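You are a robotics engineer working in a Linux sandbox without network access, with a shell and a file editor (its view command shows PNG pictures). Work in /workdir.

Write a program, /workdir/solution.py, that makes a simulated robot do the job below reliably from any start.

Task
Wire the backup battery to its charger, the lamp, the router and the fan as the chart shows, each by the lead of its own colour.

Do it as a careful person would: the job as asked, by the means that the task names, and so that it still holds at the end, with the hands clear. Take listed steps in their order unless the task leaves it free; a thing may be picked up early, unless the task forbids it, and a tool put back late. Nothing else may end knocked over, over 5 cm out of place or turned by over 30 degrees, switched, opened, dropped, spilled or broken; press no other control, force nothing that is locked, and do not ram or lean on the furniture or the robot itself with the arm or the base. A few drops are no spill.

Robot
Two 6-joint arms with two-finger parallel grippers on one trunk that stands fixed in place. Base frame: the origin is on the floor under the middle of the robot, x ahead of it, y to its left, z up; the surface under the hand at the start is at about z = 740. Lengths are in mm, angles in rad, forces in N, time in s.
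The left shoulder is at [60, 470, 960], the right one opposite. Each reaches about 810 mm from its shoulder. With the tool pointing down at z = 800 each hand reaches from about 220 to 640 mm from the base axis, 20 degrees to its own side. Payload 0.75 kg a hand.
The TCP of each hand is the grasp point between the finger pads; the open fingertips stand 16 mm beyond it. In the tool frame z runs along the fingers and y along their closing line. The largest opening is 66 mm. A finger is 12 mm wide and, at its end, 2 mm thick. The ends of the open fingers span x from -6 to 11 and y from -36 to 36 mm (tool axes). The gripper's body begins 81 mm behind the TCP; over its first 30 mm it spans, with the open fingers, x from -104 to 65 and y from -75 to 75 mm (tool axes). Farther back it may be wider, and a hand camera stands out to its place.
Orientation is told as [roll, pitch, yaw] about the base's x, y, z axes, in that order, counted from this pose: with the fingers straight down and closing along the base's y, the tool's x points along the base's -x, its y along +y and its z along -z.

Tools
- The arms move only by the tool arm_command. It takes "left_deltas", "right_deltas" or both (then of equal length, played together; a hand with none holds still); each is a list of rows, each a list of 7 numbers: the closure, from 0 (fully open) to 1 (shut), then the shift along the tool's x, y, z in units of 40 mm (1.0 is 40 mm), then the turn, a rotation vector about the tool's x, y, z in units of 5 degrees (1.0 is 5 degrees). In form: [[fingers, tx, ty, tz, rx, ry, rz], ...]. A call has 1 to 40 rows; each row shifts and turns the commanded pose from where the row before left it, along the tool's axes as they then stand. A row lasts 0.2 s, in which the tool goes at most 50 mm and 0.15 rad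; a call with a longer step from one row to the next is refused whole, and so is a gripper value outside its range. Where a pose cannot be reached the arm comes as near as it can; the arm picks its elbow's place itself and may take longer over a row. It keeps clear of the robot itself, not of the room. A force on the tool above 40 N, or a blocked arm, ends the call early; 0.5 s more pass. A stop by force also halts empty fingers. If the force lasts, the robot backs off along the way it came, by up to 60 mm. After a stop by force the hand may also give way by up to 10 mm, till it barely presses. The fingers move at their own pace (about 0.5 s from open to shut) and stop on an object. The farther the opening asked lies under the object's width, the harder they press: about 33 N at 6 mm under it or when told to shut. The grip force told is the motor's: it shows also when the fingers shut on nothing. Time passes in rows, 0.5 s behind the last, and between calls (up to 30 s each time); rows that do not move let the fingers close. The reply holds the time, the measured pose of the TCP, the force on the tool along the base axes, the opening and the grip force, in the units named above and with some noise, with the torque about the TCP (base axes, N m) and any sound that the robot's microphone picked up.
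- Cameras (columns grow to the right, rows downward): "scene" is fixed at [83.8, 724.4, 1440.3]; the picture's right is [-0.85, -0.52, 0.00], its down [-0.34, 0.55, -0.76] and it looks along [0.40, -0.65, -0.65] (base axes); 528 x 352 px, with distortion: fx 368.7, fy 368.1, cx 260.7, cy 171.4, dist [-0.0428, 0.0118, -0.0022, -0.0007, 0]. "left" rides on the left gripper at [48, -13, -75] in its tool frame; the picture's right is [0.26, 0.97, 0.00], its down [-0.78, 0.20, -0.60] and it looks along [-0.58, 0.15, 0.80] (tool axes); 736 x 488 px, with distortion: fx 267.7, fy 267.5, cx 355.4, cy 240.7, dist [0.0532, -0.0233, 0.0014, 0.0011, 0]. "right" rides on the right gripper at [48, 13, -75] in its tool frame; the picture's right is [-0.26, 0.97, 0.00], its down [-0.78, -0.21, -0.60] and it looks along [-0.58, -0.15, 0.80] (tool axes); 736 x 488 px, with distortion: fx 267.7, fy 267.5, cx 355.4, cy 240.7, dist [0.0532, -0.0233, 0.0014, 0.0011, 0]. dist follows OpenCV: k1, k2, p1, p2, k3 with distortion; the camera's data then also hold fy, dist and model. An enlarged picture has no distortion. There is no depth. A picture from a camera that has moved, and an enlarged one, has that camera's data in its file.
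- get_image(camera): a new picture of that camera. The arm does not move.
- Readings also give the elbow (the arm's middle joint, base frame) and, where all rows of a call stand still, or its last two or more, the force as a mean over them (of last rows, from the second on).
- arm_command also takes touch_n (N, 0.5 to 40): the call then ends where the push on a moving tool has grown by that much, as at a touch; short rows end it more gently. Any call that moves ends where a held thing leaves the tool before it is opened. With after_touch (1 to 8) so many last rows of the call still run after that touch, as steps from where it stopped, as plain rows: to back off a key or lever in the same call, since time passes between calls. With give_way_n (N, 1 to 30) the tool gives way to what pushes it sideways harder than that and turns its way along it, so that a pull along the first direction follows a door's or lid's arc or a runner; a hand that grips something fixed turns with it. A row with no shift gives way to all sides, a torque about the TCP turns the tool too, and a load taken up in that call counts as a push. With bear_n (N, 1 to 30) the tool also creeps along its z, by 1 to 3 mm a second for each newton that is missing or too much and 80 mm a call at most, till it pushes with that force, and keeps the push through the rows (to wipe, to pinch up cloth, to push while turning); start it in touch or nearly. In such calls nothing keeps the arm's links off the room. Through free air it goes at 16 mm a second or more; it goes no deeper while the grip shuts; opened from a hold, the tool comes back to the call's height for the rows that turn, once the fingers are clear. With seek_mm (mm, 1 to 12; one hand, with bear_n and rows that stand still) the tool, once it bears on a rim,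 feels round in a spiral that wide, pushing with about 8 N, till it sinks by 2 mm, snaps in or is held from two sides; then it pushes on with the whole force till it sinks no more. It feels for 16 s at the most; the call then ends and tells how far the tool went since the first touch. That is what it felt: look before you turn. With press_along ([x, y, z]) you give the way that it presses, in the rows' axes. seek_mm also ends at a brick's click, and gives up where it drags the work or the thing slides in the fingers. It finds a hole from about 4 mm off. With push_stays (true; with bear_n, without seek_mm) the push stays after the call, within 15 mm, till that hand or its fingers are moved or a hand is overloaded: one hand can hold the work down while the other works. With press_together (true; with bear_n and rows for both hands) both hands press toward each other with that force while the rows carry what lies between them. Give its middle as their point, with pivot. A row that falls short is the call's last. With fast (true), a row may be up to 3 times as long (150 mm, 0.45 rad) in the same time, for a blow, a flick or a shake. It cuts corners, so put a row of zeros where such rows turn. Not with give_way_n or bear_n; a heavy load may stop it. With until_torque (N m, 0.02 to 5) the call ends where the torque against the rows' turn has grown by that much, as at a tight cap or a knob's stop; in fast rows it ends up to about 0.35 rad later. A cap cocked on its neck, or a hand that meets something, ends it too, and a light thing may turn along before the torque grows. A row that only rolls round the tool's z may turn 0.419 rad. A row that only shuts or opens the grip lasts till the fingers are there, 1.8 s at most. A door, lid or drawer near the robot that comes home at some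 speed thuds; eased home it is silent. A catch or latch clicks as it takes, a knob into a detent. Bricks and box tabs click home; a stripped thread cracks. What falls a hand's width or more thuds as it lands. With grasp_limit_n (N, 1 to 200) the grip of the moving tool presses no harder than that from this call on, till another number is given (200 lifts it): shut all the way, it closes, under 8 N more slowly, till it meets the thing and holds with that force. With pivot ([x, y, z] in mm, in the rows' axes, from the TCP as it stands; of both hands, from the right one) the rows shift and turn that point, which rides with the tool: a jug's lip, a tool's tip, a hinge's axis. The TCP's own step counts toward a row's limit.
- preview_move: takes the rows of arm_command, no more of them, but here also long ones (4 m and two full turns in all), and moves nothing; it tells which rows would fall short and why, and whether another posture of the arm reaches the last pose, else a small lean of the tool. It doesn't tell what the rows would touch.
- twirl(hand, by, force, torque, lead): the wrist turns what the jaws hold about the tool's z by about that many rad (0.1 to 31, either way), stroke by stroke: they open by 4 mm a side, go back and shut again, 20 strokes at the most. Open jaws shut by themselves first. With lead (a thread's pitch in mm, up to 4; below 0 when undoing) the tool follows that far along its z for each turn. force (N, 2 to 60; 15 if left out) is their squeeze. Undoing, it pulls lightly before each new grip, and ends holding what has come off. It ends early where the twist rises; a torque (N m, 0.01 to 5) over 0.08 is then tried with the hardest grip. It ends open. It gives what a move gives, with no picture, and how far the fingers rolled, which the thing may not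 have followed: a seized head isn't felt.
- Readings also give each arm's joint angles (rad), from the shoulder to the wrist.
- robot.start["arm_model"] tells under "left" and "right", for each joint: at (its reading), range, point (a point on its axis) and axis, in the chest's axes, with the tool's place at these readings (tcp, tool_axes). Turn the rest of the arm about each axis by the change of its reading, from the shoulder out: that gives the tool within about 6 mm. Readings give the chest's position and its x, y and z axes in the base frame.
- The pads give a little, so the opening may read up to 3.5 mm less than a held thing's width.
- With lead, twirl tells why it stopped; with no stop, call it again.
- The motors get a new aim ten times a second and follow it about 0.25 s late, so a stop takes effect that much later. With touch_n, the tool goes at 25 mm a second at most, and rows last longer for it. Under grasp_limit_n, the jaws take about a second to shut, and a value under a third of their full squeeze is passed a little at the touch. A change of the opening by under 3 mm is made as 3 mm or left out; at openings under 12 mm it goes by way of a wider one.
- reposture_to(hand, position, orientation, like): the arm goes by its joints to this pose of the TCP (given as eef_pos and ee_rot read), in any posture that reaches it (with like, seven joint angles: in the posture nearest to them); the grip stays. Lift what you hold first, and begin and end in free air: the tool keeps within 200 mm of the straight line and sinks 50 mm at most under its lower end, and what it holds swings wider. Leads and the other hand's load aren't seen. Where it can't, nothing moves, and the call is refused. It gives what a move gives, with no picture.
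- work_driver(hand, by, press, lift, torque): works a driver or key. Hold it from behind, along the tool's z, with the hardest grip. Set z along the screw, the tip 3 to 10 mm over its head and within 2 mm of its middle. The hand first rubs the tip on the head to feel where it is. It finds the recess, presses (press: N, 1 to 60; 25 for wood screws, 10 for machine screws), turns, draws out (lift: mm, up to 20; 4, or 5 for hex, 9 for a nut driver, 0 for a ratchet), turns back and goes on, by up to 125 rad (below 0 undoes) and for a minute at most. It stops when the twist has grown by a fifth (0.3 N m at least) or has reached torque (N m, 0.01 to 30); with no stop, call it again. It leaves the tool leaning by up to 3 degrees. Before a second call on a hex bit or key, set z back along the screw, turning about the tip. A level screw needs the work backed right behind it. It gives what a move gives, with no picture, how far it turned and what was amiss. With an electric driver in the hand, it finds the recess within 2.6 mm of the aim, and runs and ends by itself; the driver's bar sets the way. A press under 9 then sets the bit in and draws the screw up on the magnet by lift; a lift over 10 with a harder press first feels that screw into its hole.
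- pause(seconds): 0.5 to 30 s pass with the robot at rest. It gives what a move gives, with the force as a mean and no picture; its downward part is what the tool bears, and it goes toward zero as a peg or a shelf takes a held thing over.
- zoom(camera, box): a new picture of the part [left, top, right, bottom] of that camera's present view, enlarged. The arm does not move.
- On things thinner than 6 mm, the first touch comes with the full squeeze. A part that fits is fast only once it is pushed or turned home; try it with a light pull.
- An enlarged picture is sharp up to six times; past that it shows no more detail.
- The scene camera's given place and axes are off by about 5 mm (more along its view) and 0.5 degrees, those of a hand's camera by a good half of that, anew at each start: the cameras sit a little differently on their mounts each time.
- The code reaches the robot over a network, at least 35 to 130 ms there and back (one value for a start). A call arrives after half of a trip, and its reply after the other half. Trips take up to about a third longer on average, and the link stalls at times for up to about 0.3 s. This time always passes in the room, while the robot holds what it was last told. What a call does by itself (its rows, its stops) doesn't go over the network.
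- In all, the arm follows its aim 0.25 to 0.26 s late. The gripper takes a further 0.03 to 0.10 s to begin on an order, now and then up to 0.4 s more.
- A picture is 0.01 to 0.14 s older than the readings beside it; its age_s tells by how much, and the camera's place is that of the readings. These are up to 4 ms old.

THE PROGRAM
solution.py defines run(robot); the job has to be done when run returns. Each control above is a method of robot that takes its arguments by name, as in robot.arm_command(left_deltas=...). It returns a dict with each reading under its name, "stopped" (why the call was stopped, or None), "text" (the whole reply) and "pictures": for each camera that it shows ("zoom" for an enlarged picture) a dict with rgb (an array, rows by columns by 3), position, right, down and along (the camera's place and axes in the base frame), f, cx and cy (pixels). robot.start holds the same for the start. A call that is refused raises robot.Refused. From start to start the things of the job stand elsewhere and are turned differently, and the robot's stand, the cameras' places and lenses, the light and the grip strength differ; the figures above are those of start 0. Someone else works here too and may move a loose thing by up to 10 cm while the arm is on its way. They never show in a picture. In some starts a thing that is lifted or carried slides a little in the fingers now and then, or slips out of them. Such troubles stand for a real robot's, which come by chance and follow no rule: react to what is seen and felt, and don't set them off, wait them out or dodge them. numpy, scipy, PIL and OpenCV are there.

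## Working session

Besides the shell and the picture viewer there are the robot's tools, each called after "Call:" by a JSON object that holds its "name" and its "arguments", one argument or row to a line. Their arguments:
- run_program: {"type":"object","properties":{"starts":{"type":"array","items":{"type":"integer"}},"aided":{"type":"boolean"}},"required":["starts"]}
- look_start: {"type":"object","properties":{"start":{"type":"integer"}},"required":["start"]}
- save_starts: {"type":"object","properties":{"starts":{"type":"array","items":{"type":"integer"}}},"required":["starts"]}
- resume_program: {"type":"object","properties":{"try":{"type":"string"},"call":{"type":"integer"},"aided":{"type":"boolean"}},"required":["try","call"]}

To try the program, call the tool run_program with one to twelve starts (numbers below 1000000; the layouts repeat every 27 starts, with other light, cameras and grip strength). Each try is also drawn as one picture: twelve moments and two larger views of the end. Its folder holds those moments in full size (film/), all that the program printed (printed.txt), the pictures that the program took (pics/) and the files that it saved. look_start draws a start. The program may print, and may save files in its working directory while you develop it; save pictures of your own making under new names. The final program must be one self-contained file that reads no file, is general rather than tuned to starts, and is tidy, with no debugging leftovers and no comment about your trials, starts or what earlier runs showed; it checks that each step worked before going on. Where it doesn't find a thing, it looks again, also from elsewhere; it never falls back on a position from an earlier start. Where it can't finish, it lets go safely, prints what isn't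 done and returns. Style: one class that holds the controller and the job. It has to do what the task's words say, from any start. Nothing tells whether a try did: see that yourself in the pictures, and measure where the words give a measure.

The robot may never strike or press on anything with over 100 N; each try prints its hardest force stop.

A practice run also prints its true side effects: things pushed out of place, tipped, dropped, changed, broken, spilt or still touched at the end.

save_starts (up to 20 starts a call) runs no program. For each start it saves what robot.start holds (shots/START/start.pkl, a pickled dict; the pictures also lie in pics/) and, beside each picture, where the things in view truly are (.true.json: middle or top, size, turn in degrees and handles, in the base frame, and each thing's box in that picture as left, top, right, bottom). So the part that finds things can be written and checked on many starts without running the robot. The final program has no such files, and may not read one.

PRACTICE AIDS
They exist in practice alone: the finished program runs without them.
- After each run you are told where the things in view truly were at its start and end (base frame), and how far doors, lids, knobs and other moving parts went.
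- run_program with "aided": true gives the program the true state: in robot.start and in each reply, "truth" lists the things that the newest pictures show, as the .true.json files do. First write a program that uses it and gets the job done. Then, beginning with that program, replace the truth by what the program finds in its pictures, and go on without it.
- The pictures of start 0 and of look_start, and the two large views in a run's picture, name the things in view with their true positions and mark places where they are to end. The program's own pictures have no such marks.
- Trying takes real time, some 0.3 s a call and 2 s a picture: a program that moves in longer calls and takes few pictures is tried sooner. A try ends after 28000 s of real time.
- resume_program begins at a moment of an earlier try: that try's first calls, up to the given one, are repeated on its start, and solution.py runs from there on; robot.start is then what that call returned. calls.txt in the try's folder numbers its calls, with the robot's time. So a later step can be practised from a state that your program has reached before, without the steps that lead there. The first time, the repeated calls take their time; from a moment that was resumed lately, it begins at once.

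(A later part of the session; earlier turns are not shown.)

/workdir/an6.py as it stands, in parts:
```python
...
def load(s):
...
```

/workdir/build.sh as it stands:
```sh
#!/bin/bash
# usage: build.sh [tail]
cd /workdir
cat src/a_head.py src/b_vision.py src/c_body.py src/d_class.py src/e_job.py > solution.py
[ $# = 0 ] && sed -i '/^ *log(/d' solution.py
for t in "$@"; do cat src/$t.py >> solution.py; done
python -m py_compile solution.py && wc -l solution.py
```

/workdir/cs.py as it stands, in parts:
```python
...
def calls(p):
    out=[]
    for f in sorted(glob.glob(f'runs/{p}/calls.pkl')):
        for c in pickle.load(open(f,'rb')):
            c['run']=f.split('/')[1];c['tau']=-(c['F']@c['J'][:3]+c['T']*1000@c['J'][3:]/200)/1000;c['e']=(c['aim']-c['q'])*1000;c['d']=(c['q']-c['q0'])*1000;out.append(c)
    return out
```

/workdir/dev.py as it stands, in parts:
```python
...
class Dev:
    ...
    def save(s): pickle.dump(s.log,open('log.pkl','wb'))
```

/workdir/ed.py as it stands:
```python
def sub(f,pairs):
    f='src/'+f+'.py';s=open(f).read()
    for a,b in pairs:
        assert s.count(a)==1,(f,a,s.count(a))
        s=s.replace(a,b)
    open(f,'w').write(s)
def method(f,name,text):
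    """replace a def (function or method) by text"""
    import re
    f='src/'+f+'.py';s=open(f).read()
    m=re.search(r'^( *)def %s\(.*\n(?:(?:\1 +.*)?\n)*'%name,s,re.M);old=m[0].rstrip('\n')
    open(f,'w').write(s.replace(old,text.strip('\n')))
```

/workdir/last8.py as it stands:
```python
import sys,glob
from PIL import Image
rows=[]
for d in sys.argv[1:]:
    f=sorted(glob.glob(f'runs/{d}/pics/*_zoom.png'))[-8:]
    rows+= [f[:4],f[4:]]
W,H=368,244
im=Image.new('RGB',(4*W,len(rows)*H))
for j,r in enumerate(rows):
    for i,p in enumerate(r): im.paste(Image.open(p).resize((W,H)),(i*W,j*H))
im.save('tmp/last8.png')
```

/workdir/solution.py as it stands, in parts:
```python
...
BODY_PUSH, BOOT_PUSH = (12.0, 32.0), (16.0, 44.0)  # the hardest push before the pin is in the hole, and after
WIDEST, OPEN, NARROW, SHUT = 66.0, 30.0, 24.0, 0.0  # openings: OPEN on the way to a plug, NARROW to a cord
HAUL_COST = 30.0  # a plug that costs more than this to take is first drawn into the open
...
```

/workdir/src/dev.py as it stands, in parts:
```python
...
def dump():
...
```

Call:
{"name": "run_program", "arguments": {
  "starts": [540015,540017,540019,540020,540021,540022,540024]
}}

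```text
start 540015: the program ran to its end; ended at 711 s after 431 calls; force stops 0; side effects: none; picture: runs/040_start540015/film.png
truly, at the start (base frame, mm): red lead middle [300.0, 181.0, 743.0]; red plug middle [445.0, 335.0, 746.0], turned -85.0 degrees; red plug middle [394.0, 34.0, 746.0], turned -87.0 degrees; yellow lead middle [280.0, 79.0, 743.0]; yellow plug middle [351.0, 181.0, 746.0], turned -85.0 degrees; yellow plug middle [373.0, -8.0, 746.0], turned -86.0 degrees; white lead middle [341.0, -241.0, 743.0]; white plug middle [413.0, -345.0, 746.0], turned -97.0 degrees; white plug middle [432.0, -157.0, 746.0], turned -99.0 degrees; blue lead middle [331.0, -274.0, 742.0]; blue plug middle [448.0, -120.0, 746.0], turned -90.0 degrees
truly, at the end (base frame, mm): red lead middle [371.0, 182.0, 756.0]; red plug middle [493.0, 316.0, 782.0], turned -91.0 degrees; red plug middle [489.0, 44.0, 782.0], turned -91.0 degrees; yellow lead middle [408.0, 87.0, 765.0]; yellow plug middle [491.0, 176.0, 782.0], turned -91.0 degrees; yellow plug middle [488.0, -8.0, 782.0], turned -91.0 degrees; white lead middle [404.0, -152.0, 766.0]; white plug middle [484.0, -246.0, 782.0], turned -91.0 degrees; white plug middle [487.0, -60.0, 782.0], turned -91.0 degrees; blue lead middle [365.0, -243.0, 754.0]; blue plug middle [481.0, -384.0, 782.0], turned -90.0 degrees; blue plug middle [486.0, -112.0, 782.0], turned -91.0 degrees
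All four leads are plugged in.

start 540017: the program ran to its end; ended at 671 s after 424 calls; force stops 1, the hardest at 40 N; side effects: none; picture: runs/040_start540017/film.png
truly, at the start (base frame, mm): red lead middle [349.0, 321.0, 742.0]; red plug middle [479.0, 464.0, 746.0], turned -96.0 degrees; red plug middle [447.0, 155.0, 746.0], turned -96.0 degrees; yellow lead middle [363.0, 324.0, 743.0]; yellow plug middle [456.0, 410.0, 746.0], turned -96.0 degrees; yellow plug middle [435.0, 221.0, 746.0], turned -96.0 degrees; white lead middle [380.0, -144.0, 743.0]; white plug middle [486.0, -212.0, 746.0], turned -74.0 degrees; white plug middle [433.0, -30.0, 746.0], turned -74.0 degrees; blue lead middle [299.0, -79.0, 742.0]; blue plug middle [387.0, -251.0, 746.0], turned -100.0 degrees; blue plug middle [439.0, 54.0, 746.0], turned -100.0 degrees
truly, at the end (base frame, mm): red lead middle [428.0, 292.0, 754.0]; red plug middle [543.0, 435.0, 782.0], turned -89.0 degrees; red plug middle [549.0, 163.0, 782.0], turned -88.0 degrees; yellow lead middle [466.0, 202.0, 767.0]; yellow plug middle [546.0, 295.0, 782.0], turned -89.0 degrees; yellow plug middle [550.0, 111.0, 782.0], turned -88.0 degrees; white lead middle [472.0, -35.0, 765.0]; white plug middle [555.0, -127.0, 781.0], turned -88.0 degrees; white plug middle [551.0, 60.0, 782.0], turned -90.0 degrees; blue lead middle [434.0, -136.0, 755.0]; blue plug middle [559.0, -265.0, 782.0], turned -89.0 degrees; blue plug middle [552.0, 7.0, 781.0], turned -88.0 degrees
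All four leads are plugged in.

start 540019: the program ran to its end; ended at 636 s after 405 calls; force stops 0; side effects: none; picture: runs/040_start540019/film.png
truly, at the start (base frame, mm): red lead middle [304.0, 164.0, 742.0]; red plug middle [447.0, 292.0, 746.0], turned -103.0 degrees; red plug middle [391.0, -12.0, 746.0], turned -105.0 degrees; yellow lead middle [322.0, 170.0, 744.0]; yellow plug middle [351.0, 293.0, 747.0], turned -61.0 degrees; yellow plug middle [439.0, 128.0, 746.0], turned -61.0 degrees; white lead middle [360.0, -190.0, 745.0]; white plug middle [411.0, -301.0, 747.0], turned -107.0 degrees; white plug middle [469.0, -136.0, 746.0], turned -112.0 degrees; blue lead middle [368.0, -240.0, 742.0]; blue plug middle [494.0, -388.0, 746.0], turned -86.0 degrees; blue plug middle [473.0, -79.0, 746.0], turned -85.0 degrees
truly, at the end (base frame, mm): red lead middle [395.0, 213.0, 754.0]; red plug middle [504.0, 362.0, 782.0], turned -86.0 degrees; red plug middle [522.0, 90.0, 781.0], turned -86.0 degrees; yellow lead middle [438.0, 126.0, 767.0]; yellow plug middle [513.0, 222.0, 782.0], turned -86.0 degrees; yellow plug middle [525.0, 38.0, 782.0], turned -86.0 degrees; white lead middle [453.0, -111.0, 768.0]; white plug middle [541.0, -199.0, 782.0], turned -86.0 degrees; white plug middle [529.0, -13.0, 782.0], turned -86.0 degrees; blue lead middle [420.0, -210.0, 755.0]; blue plug middle [549.0, -337.0, 782.0], turned -87.0 degrees; blue plug middle [532.0, -65.0, 782.0], turned -86.0 degrees
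All four leads are plugged in.

start 540020: the program ran to its end; ended at 685 s after 426 calls; force stops 0; side effects: none; picture: runs/040_start540020/film.png
truly, at the start (base frame, mm): red lead middle [272.0, 326.0, 743.0]; red plug middle [354.0, 501.0, 746.0], turned -78.0 degrees; red plug middle [416.0, 198.0, 747.0], turned -79.0 degrees; yellow lead middle [367.0, 228.0, 743.0]; yellow plug middle [460.0, 312.0, 746.0], turned -97.0 degrees; yellow plug middle [438.0, 124.0, 746.0], turned -97.0 degrees; white lead middle [345.0, -105.0, 744.0]; white plug middle [446.0, -174.0, 746.0], turned -74.0 degrees; white plug middle [408.0, -6.0, 747.0], turned -85.0 degrees; blue lead middle [341.0, -77.0, 743.0]; blue plug middle [432.0, -252.0, 746.0], turned -106.0 degrees; blue plug middle [480.0, 53.0, 746.0], turned -98.0 degrees
truly, at the end (base frame, mm): red lead middle [375.0, 316.0, 757.0]; red plug middle [476.0, 467.0, 782.0], turned -83.0 degrees; yellow lead middle [424.0, 229.0, 763.0]; yellow plug middle [493.0, 328.0, 782.0], turned -83.0 degrees; white lead middle [451.0, -9.0, 765.0]; white plug middle [543.0, -91.0, 781.0], turned -83.0 degrees; white plug middle [521.0, 94.0, 782.0], turned -83.0 degrees; blue lead middle [424.0, -105.0, 756.0]; blue plug middle [560.0, -228.0, 782.0], turned -83.0 degrees; blue plug middle [527.0, 42.0, 782.0], turned -84.0 degrees
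All four leads are plugged in.

start 540021: the program ran to its end; ended at 719 s after 445 calls; force stops 0; side effects: none; picture: runs/040_start540021/film.png
truly, at the start (base frame, mm): red lead middle [242.0, 109.0, 742.0]; red plug middle [365.0, 258.0, 746.0], turned -93.0 degrees; red plug middle [348.0, -52.0, 746.0], turned -93.0 degrees; yellow lead middle [304.0, 158.0, 743.0]; yellow plug middle [426.0, 192.0, 746.0], turned -124.0 degrees; yellow plug middle [320.0, 33.0, 746.0], turned -124.0 degrees; white lead middle [297.0, -253.0, 744.0]; white plug middle [390.0, -339.0, 746.0], turned -86.0 degrees; white plug middle [371.0, -164.0, 747.0], turned -95.0 degrees; blue lead middle [324.0, -256.0, 743.0]; blue plug middle [429.0, -416.0, 746.0], turned -95.0 degrees; blue plug middle [448.0, -108.0, 746.0], turned -93.0 degrees
truly, at the end (base frame, mm): red lead middle [398.0, 204.0, 760.0]; red plug middle [499.0, 338.0, 782.0], turned -92.0 degrees; red plug middle [489.0, 66.0, 782.0], turned -91.0 degrees; yellow lead middle [409.0, 111.0, 766.0]; yellow plug middle [494.0, 198.0, 782.0], turned -93.0 degrees; yellow plug middle [487.0, 14.0, 782.0], turned -92.0 degrees; white lead middle [401.0, -130.0, 764.0]; white plug middle [478.0, -224.0, 782.0], turned -92.0 degrees; white plug middle [485.0, -38.0, 782.0], turned -91.0 degrees; blue lead middle [357.0, -221.0, 756.0]; blue plug middle [473.0, -362.0, 783.0], turned -92.0 degrees; blue plug middle [483.0, -90.0, 782.0], turned -92.0 degrees
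All four leads are plugged in.

start 540022: the program ran to its end; ended at 870 s after 519 calls; force stops 0; side effects: none; picture: runs/040_start540022/film.png
truly, at the start (base frame, mm): red lead middle [306.0, 292.0, 742.0]; red plug middle [436.0, 435.0, 746.0], turned -95.0 degrees; red plug middle [407.0, 127.0, 746.0], turned -95.0 degrees; yellow lead middle [307.0, 284.0, 743.0]; yellow plug middle [410.0, 356.0, 746.0], turned -105.0 degrees; yellow plug middle [362.0, 172.0, 746.0], turned -104.0 degrees; white lead middle [343.0, -154.0, 743.0]; white plug middle [380.0, -274.0, 746.0], turned -114.0 degrees; white plug middle [458.0, -101.0, 746.0], turned -114.0 degrees; blue lead middle [291.0, -172.0, 742.0]; blue plug middle [418.0, -318.0, 746.0], turned -85.0 degrees; blue plug middle [393.0, -9.0, 746.0], turned -85.0 degrees
truly, at the end (base frame, mm): red lead middle [384.0, 263.0, 753.0]; red plug middle [493.0, 409.0, 782.0], turned -87.0 degrees; red plug middle [509.0, 137.0, 781.0], turned -86.0 degrees; yellow lead middle [425.0, 170.0, 768.0]; yellow plug middle [502.0, 269.0, 782.0], turned -88.0 degrees; yellow plug middle [512.0, 85.0, 782.0], turned -87.0 degrees; white lead middle [439.0, -65.0, 767.0]; white plug middle [526.0, -152.0, 782.0], turned -87.0 degrees; white plug middle [515.0, 33.0, 782.0], turned -87.0 degrees; blue lead middle [405.0, -163.0, 756.0]; blue plug middle [518.0, -18.0, 781.0], turned -87.0 degrees
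All four leads are plugged in.

start 540024: the program ran to its end; ended at 717 s after 449 calls; force stops 1, the hardest at 44 N; side effects: none; picture: runs/040_start540024/film.png
truly, at the start (base frame, mm): red lead middle [259.0, 172.0, 742.0]; red plug middle [328.0, 352.0, 746.0], turned -74.0 degrees; red plug middle [412.0, 54.0, 746.0], turned -74.0 degrees; yellow lead middle [314.0, 250.0, 743.0]; yellow plug middle [419.0, 319.0, 746.0], turned -105.0 degrees; yellow plug middle [368.0, 136.0, 746.0], turned -105.0 degrees; white lead middle [267.0, -170.0, 743.0]; white plug middle [320.0, -288.0, 746.0], turned -111.0 degrees; white plug middle [368.0, -115.0, 746.0], turned -116.0 degrees; blue lead middle [262.0, -181.0, 742.0]; blue plug middle [330.0, -366.0, 746.0], turned -112.0 degrees; blue plug middle [416.0, -69.0, 746.0], turned -103.0 degrees
truly, at the end (base frame, mm): red lead middle [385.0, 226.0, 756.0]; red plug middle [516.0, 349.0, 782.0], turned -96.0 degrees; red plug middle [486.0, 78.0, 782.0], turned -96.0 degrees; yellow lead middle [408.0, 127.0, 768.0]; yellow plug middle [501.0, 210.0, 781.0], turned -97.0 degrees; yellow plug middle [481.0, 27.0, 782.0], turned -96.0 degrees; white lead middle [383.0, -108.0, 768.0]; white plug middle [454.0, -210.0, 782.0], turned -96.0 degrees; white plug middle [475.0, -25.0, 782.0], turned -96.0 degrees; blue lead middle [336.0, -194.0, 755.0]; blue plug middle [439.0, -347.0, 782.0], turned -97.0 degrees; blue plug middle [469.0, -76.0, 782.0], turned -97.0 degrees
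The red lead: stopped in row 5 (left hand): the force on the tool passed its limit at 44 N (the readings are from after the stop); the commanded pose is now the measured one.
All four leads are plugged in.
```

```bash
cd /workdir && python last8.py 040_start540020 040_start540022; for s in 22 24; do ls runs/040_start5400$s/pics | grep png | sed 's/.png//' | tr '\n' ' '; echo; echo; done; grep -v -E "^[0-9]+ [0-9.]+ s [a-z_]+$" runs/040_start540024/calls.txt | head; cat runs/040_start540024/printed.txt
```

```text
000_left 000_right 000_scene 005_right 008_right 010_right 013_right 015_right 020_right 023_right 026_right 030_left 033_left 035_left 038_left 040_left 045_left 050_left 053_left 055_left 059_right 063_left 067_left 080_zoom 082_zoom 084_zoom 113_left 116_left 129_zoom 131_zoom 134_zoom 160_left 165_left 180_zoom 182_zoom 185_zoom 217_left 223_left 237_zoom 248_left 252_left 266_zoom 273_left 275_left 278_left 280_left 298_left 304_left 314_zoom 316_zoom 318_zoom 351_right 354_right 366_zoom 368_zoom 370_zoom 395_left 399_left 409_zoom 411_zoom 413_zoom 431_zoom 433_zoom 464_right 470_right 480_zoom 482_zoom 484_zoom 512_right 515_right 527_zoom 529_zoom 531_zoom 554_zoom 556_zoom 558_zoom 561_zoom 563_zoom 565_zoom 567_zoom 569_zoom 

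000_left 000_right 000_scene 005_right 008_right 010_right 013_right 015_right 020_right 025_right 028_right 032_left 034_left 037_left 042_left 044_left 049_left 054_left 059_left 062_left 066_right 070_right 080_zoom 082_zoom 085_zoom 118_left 122_left 133_zoom 136_zoom 138_zoom 165_left 167_left 173_left 190_left 192_left 198_left 210_zoom 213_zoom 215_zoom 245_left 251_left 262_zoom 264_zoom 266_zoom 294_left 297_left 308_zoom 310_zoom 312_zoom 342_right 345_right 353_zoom 356_zoom 358_zoom 387_right 390_right 400_zoom 402_zoom 404_zoom 433_right 435_right 441_right 451_zoom 453_zoom 455_zoom 482_zoom 484_zoom 486_zoom 488_zoom 492_zoom 494_zoom 496_zoom 498_zoom 

The red lead: stopped in row 5 (left hand): the force on the tool passed its limit at 44 N (the readings are from after the stop); the commanded pose is now the measured one.
All four leads are plugged in.
```

View /workdir/tmp/last8.png

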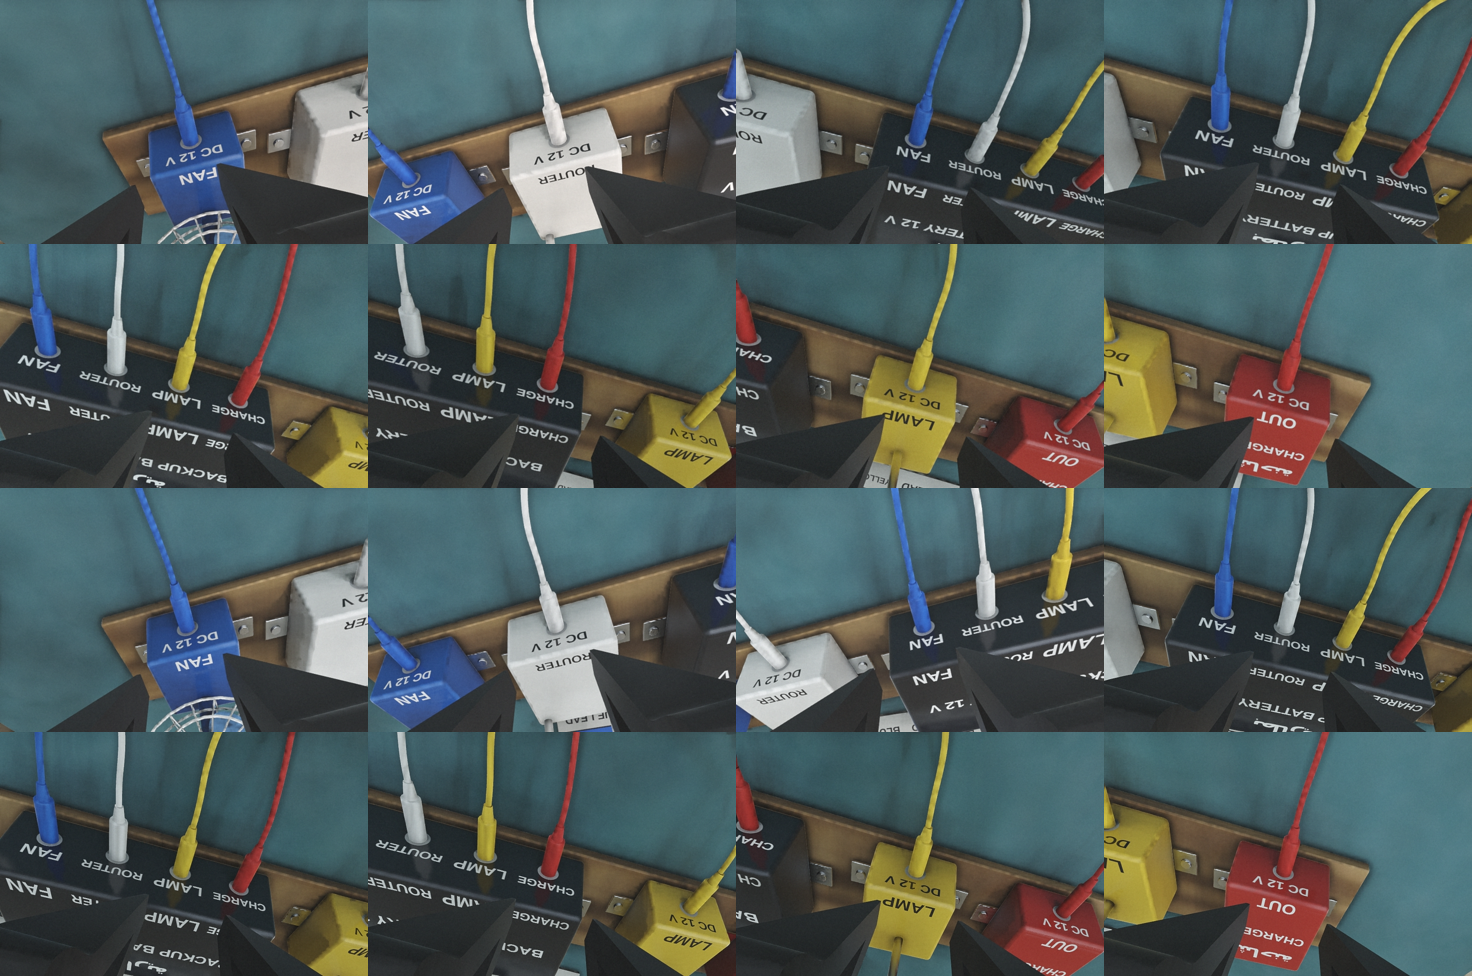

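```bash
cd /workdir && python - <<'E'
from PIL import Image
d='runs/040_start540024/pics/'
f=['167_left','173_left','192_left','198_left']
im=Image.new('RGB',(736*2,488*2))
for i,n in enumerate(f): im.paste(Image.open(d+n+'.png'),(i%2*736,i//2*488))
im.save('tmp/a.png')
E
sed -n 140,175p runs/040_start540024/calls.txt | tr '\n' ';'; ls runs/040_start540024/film
```

```text
140 227.5 s reposture_to;141 229.3 s arm_command;142 232.1 s arm_command;143 232.2 s get_image;144 233.9 s arm_command;145 237.5 s arm_command;146 239.1 s arm_command;147 240.5 s arm_command;148 241.9 s arm_command;149 243.7 s arm_command;150 245.1 s arm_command;151 246.7 s arm_command;152 247.9 s arm_command;153 249.3 s arm_command;154 253.5 s arm_command;155 255.7 s arm_command;156 257.2 s reposture_to;157 260.2 s arm_command;158 260.3 s get_image;159 262.6 s arm_command;160 262.7 s get_image;161 267.2 s arm_command;162 268.8 s reposture_to;163 271.1 s arm_command;164 273.7 s arm_command;165 273.7 s get_image;166 275.4 s arm_command;167 278.9 s arm_command;168 280.6 s arm_command;169 282.2 s arm_command;170 284.0 s arm_command;171 285.8 s arm_command;172 287.8 s arm_command;173 289.4 s arm_command;174 291.0 s arm_command;175 295.2 s arm_command;00_0s.png
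01_38s.png
02_65s.png
03_102s.png
04_129s.png
05_183s.png
06_227s.png
07_314s.png
08_392s.png
09_538s.png
10_631s.png
11_717s.png
```

View /workdir/tmp/a.png

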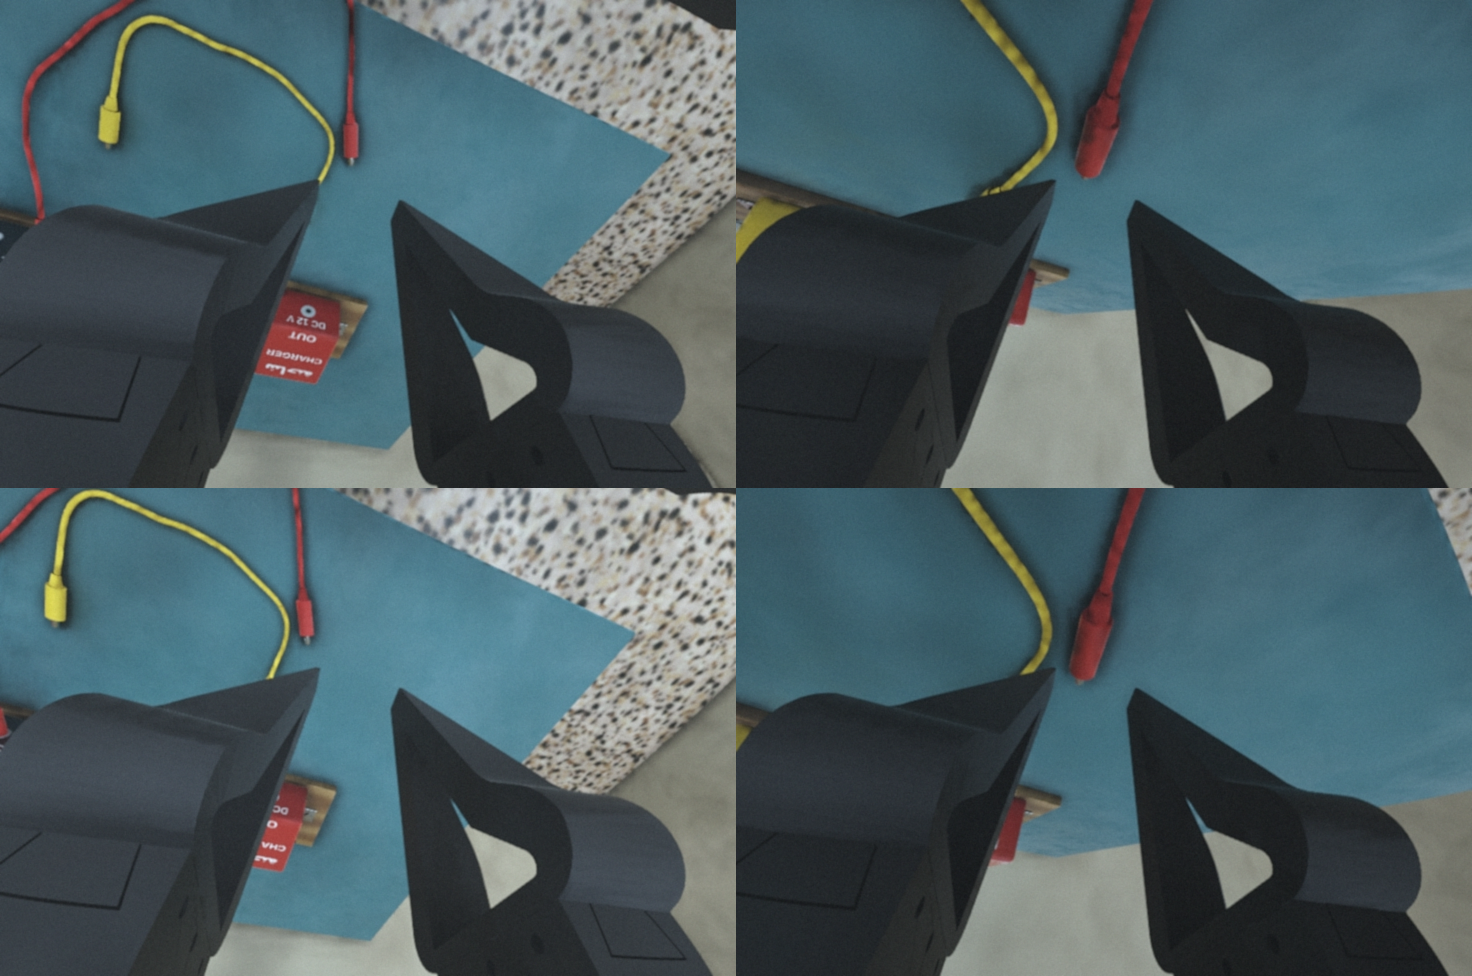

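```bash
cd /workdir && cat > td.py <<'E'
import pickle,glob,re,numpy as np
np.set_printoptions(precision=1,suppress=True,linewidth=200)
S=[]
for f in sorted(glob.glob('runs/03[0127]_start*/calls.pkl')):
    C=pickle.load(open(f,'rb'));cur=[]
    D=[np.array(m.split(),float) for m in re.findall(r'down \[(.*?)\]',open(f.replace('calls.pkl','log.txt')).read())];k=0
    for c in C:
        if 'touch_down' in c['who']: cur.append(c)
        elif cur:
            S.append((f,np.array([x['F'][2] for x in cur]),D[k] if k<len(D) else None,np.array([np.linalg.norm(x['F']) for x in cur]),cur[-1]['p']));cur=[];k+=1
pickle.dump(S,open('tmp/td.pkl','wb'))
print(len(S),np.percentile([s[3].max() for s in S],[10,50,90,99,100]))
for s in sorted(S,key=lambda s:-s[3].max())[:22]: print(s[0][5:20],s[4],'Fz',s[1],'h',s[2])
print()
for s in S[::25]: print(s[0][5:20],s[4],'Fz',s[1],'h',s[2])
E
python td.py
```

```text
377 [ 9.7 12.9 19.3 26.6 35.2]
030_start78/cal [406.7 330.2 759.7] Fz [-8.8  5.7  4.7  4.   3.5 10.7 23.6 27.4] h [2.9 2.5 1.  0.6 0.4 0.3]
030_start67/cal [490.6  93.5 773.9] Fz [-5.5 13.1 16.4 17.5 16.5 19.5] h [16.3 15.8 15.9 15.4]
030_start78/cal [312.  348.6 759.3] Fz [ 4.   5.   3.7  4.4  8.3 12.6 22.2] h [ 3.   1.4  0.1 -0.1 -0.1]
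037_start270016 [ 391.4 -416.9  760.4] Fz [-7.2  7.3  4.8  5.7  5.7 18.4 23.2] h [2.4 1.1 0.6 0.3 0.2]
030_start67/cal [488.4  91.8 759.4] Fz [-4.1  4.9  8.1  7.8  8.3  9.8  9.9 11.1 12.  12.8] h [3.8 3.4 3.1 2.4 2.  1.8 0.8 0.9]
031_start32/cal [349.6 352.2 759.6] Fz [ 4.7  8.   3.7  6.8  4.5  7.8 22.4] h [ 2.1  1.2 -0.1 -0.1 -0.4]
030_start67/cal [486.8  91.  765.8] Fz [-5.6  7.2  6.6 10.5  9.4 11.8] h [7.3 7.2 6.9 6.7]
030_start45/cal [ 317.9 -327.1  759.8] Fz [-8.3  5.   6.5  6.8  7.   6.5 22.2] h [ 4.   1.3 -0.  -0.2 -0.3]
030_start67/cal [486.5  91.9 764.3] Fz [ 2.5  7.6  9.1  8.6 11.9 14.4] h [9.  6.  5.8 5.2]
030_start75/cal [356.6 256.5 758.5] Fz [ 3.3  5.2  5.7  5.7  5.7 11.2 21. ] h [ 3.3  1.4  0.4 -0.2 -0.1]
032_start57/cal [408.  346.7 760.7] Fz [-8.7  5.7  4.3 10.1 12.7 20.3] h [1.1 0.8 0.8 0.7]
031_start32/cal [ 401.8 -397.9  759.5] Fz [-8.   7.3  7.8  3.6  5.7  3.8 13.2 19.4] h [ 2.3  0.3  0.4 -0.2 -0.4 -0.5]
037_start270043 [ 389.4 -419.   760.4] Fz [-10.1   5.1   6.    5.5  17.6  19.9] h [2.5 0.7 0.2 0.2]
031_start45/cal [ 447.7 -317.3  760.1] Fz [-6.2  6.   3.7  4.8 14.  19.6] h [1.4 1.  0.6 0.5]
030_start67/cal [489.4  93.3 764.5] Fz [-4.   7.   9.7 11.2 12.1 13.6] h [7.8 6.7 6.4 6. ]
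030_start45/cal [409.6 -97.4 759.6] Fz [ 2.2  4.9  3.2  4.6  5.8  8.6 11.5] h [ 1.9  0.6 -0.3 -0.4 -0.5]
030_start53/cal [469.7 -22.9 761.1] Fz [ 5.9  7.6  8.1  7.9 11.4 12.   8.9] h [5.1 5.2 2.8 2.6 3.2]
031_start41/cal [ 352.5 -302.9  759. ] Fz [-7.1  3.9  3.9  7.1 11.5 16.1 18.9 18.3] h [ 1.9  1.5  1.   0.3  0.1 -0.2]
032_start70/cal [ 391.1 -418.2  759.8] Fz [ 4.6  7.1  5.3  6.9  7.2 16. ] h [ 3.1  0.4  0.1 -0.1]
032_start60/cal [390.6 375.1 759.5] Fz [-9.4  7.4  3.9  4.2  5.7 13.  18.2] h [ 2.   0.5 -0.2 -0.3 -0.5]
030_start41/cal [398.2 104.9 758.6] Fz [-5.   5.3  3.7 -4.3  8.6 12.6 12.9] h [ 1.1  1.6 -0.3 -0.5 -0.4]
030_start67/cal [488.   90.  770.3] Fz [-3.8 10.2 12.7 16.2 13.2 14.8] h [14.  12.8 11.3 11.2]

030_start38/cal [387.2 374.3 761.3] Fz [-6.5  5.4  2.8  2.5  4.4  9.8] h [ 2.2 -0.2 -0.4 -0.8]
030_start48/cal [336.  -53.5 757.9] Fz [-4.7  4.3  3.   2.5  4.   7.4] h [ 1.9 -0.2 -0.5 -1.2]
030_start52/cal [ 350.8 -105.9  758.4] Fz [-4.1  4.1  3.3  3.4  5.5  5.9  4.3 14.5] h [ 3.   1.3  2.2 -0.3 -0.4 -0.5]
030_start67/cal [ 478.1 -262.6  758.7] Fz [ 3.2  3.6  3.4  4.   6.3  8.9 11.3] h [ 3.1  1.4 -0.2 -0.2  0.2]
030_start77/cal [350.5 -62.  759.8] Fz [-2.1  4.4  3.2  4.   8.9  7.9] h [ 1.  0. -0. -0.]
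031_start32/cal [358.4  44.8 759.6] Fz [2.8 5.  2.8 4.  9.  9.1 8.3] h [ 1.9  0.4 -0.5 -0.5 -0.3]
031_start41/cal [469.  360.3 758.8] Fz [1.9 4.7 4.3 3.8 4.7 8.2 9.3] h [ 2.   0.8  0.1 -0.1  0.1]
031_start45/cal [356.6 -31.  758.8] Fz [1.7 3.9 3.1 3.1 5.7 6.1] h [ 1.5  0.3 -0.6 -0.8]
031_start53/cal [430.2 -95.4 760.7] Fz [-5.2  5.8  3.6  4.4  4.6  7.2  6.7  6.5  8.5] h [4.7 4.4 2.8 2.  1.6 1.5 1.4]
032_start55/cal [ 470.2 -417.2  758.7] Fz [-6.2  5.2  5.   4.1  6.7 11.2] h [ 3.6  0.  -0.1 -0.1]
032_start58/cal [ 473.5 -286.6  757.4] Fz [3.8 4.3 4.6 3.6 7.7] h [ 2.2 -0.1 -0.8]
032_start64/cal [418.8 -41.3 758.4] Fz [3.2 4.7 4.  4.5 4.1 4.1] h [ 2.1 -0.5 -0.6 -1.4]
032_start70/cal [312.6  79.1 756.5] Fz [3.6 2.9 3.6 5.5 4.4 7.2] h [ 2.3 -0.2 -0.2  0.1]
037_start270016 [258.9  26.4 757.7] Fz [ 1.9  3.4  6.3  8.5 11.9 12.8] h [4.3 4.3 4.3 4.2]
037_start270043 [363.8  62.1 758.7] Fz [-4.5  4.6  3.7  3.   3.5] h [ 1.4 -0.3 -1.4]
037_start270070 [ 392.5 -417.6  761. ] Fz [2.  6.7 6.9 5.9 7.2 8.5 8.4] h [4.2 2.7 0.9 0.8 0.6]
```

```bash
cd /workdir && python - <<'E'
import pickle,numpy as np
np.set_printoptions(precision=1,suppress=True,linewidth=200)
S=pickle.load(open('tmp/td.pkl','rb'))
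print('free descent Fz',np.percentile([s[1][1] for s in S],[0,1,5,50,95,99,100]))
for name,test in (('abs14',lambda F:F[2:]>14),('abs16',lambda F:F[2:]>16),('rel9',lambda F:F[2:]>F[1]+9)):
    n=0;bad=[]
    for f,F,h,_,p in S:
        if h is None or len(h)!=len(F)-2: continue
        i=np.flatnonzero(test(F))
        if len(i) and i[0]<len(h)-1:
            n+=1
            if h[i[0]]-h[-1]>.5 and h[-1]<3.5: bad.append((f[5:18],F,h,i[0]))
    print(name,n,len(bad));[print('  ',*b) for b in bad]
E
grep -n "def touch_down" -A15 src/e_job.py
```

```text
free descent Fz [ 2.   3.1  3.4  4.7  7.1  8.1 13.1]
abs14 8 0
abs16 6 0
rel9 8 0
154:    def touch_down(self, arm, p, R):
155-        """Lowers the open fingers to the table."""
156-        self.shift(arm, p + UP * 30, R)
157-        self.shift(arm, p + UP * 5, R, 5, free=False)
158-        heights = [np.inf, np.inf]
159-        for up in np.arange(2, -10, -1.5):
160-            self.shift(arm, p + UP * up, R, 3, free=False)
161-            heights.append(self.tool(arm).p[2] - p[2])
162-            if heights[-1] < -0.7 or up < -2 and (heights[-3] - heights[-1] < 0.5 or heights[-1] > 5):
163-                break
164-        log('down', np.array(heights[2:]))
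165-        if heights[-1] > 3.5:
166-            raise RuntimeError("something lies under the fingers")
167-
168-    def close_on(self, arm, least, most):
169-        """Shuts the fingers, and checks the width of what they hold."""
```

```bash
cd /workdir && python - <<'E'
from ed import *
sub('e_job',[("""            if heights[-1] < -0.7 or up < -2 and (heights[-3] - heights[-1] < 0.5 or heights[-1] > 5):
""","""            stalled = up < -2 and (heights[-3] - heights[-1] < 0.5 or heights[-1] > 5)
            if stalled or heights[-1] < -0.7 or self.reply[arm.hand + "_wrist_force"][2] > TABLE_TOUCH:
""")])
sub('a_head',[("""WIDEST, OPEN, NARROW""","""TABLE_TOUCH = 16.0  # an upward force that friction alone does not give
WIDEST, OPEN, NARROW""")])
E
./build.sh && awk 'length>120' solution.py | wc -l; diff bak/final_b.py solution.py; cp solution.py bak/final_c.py
```

```text
1399 solution.py
0
74a75
> TABLE_TOUCH = 16.0  # an upward force that friction alone does not give
1045c1046,1047
<             if heights[-1] < -0.7 or up < -2 and (heights[-3] - heights[-1] < 0.5 or heights[-1] > 5):
---
>             stalled = up < -2 and (heights[-3] - heights[-1] < 0.5 or heights[-1] > 5)
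>             if stalled or heights[-1] < -0.7 or self.reply[arm.hand + "_wrist_force"][2] > TABLE_TOUCH:
```

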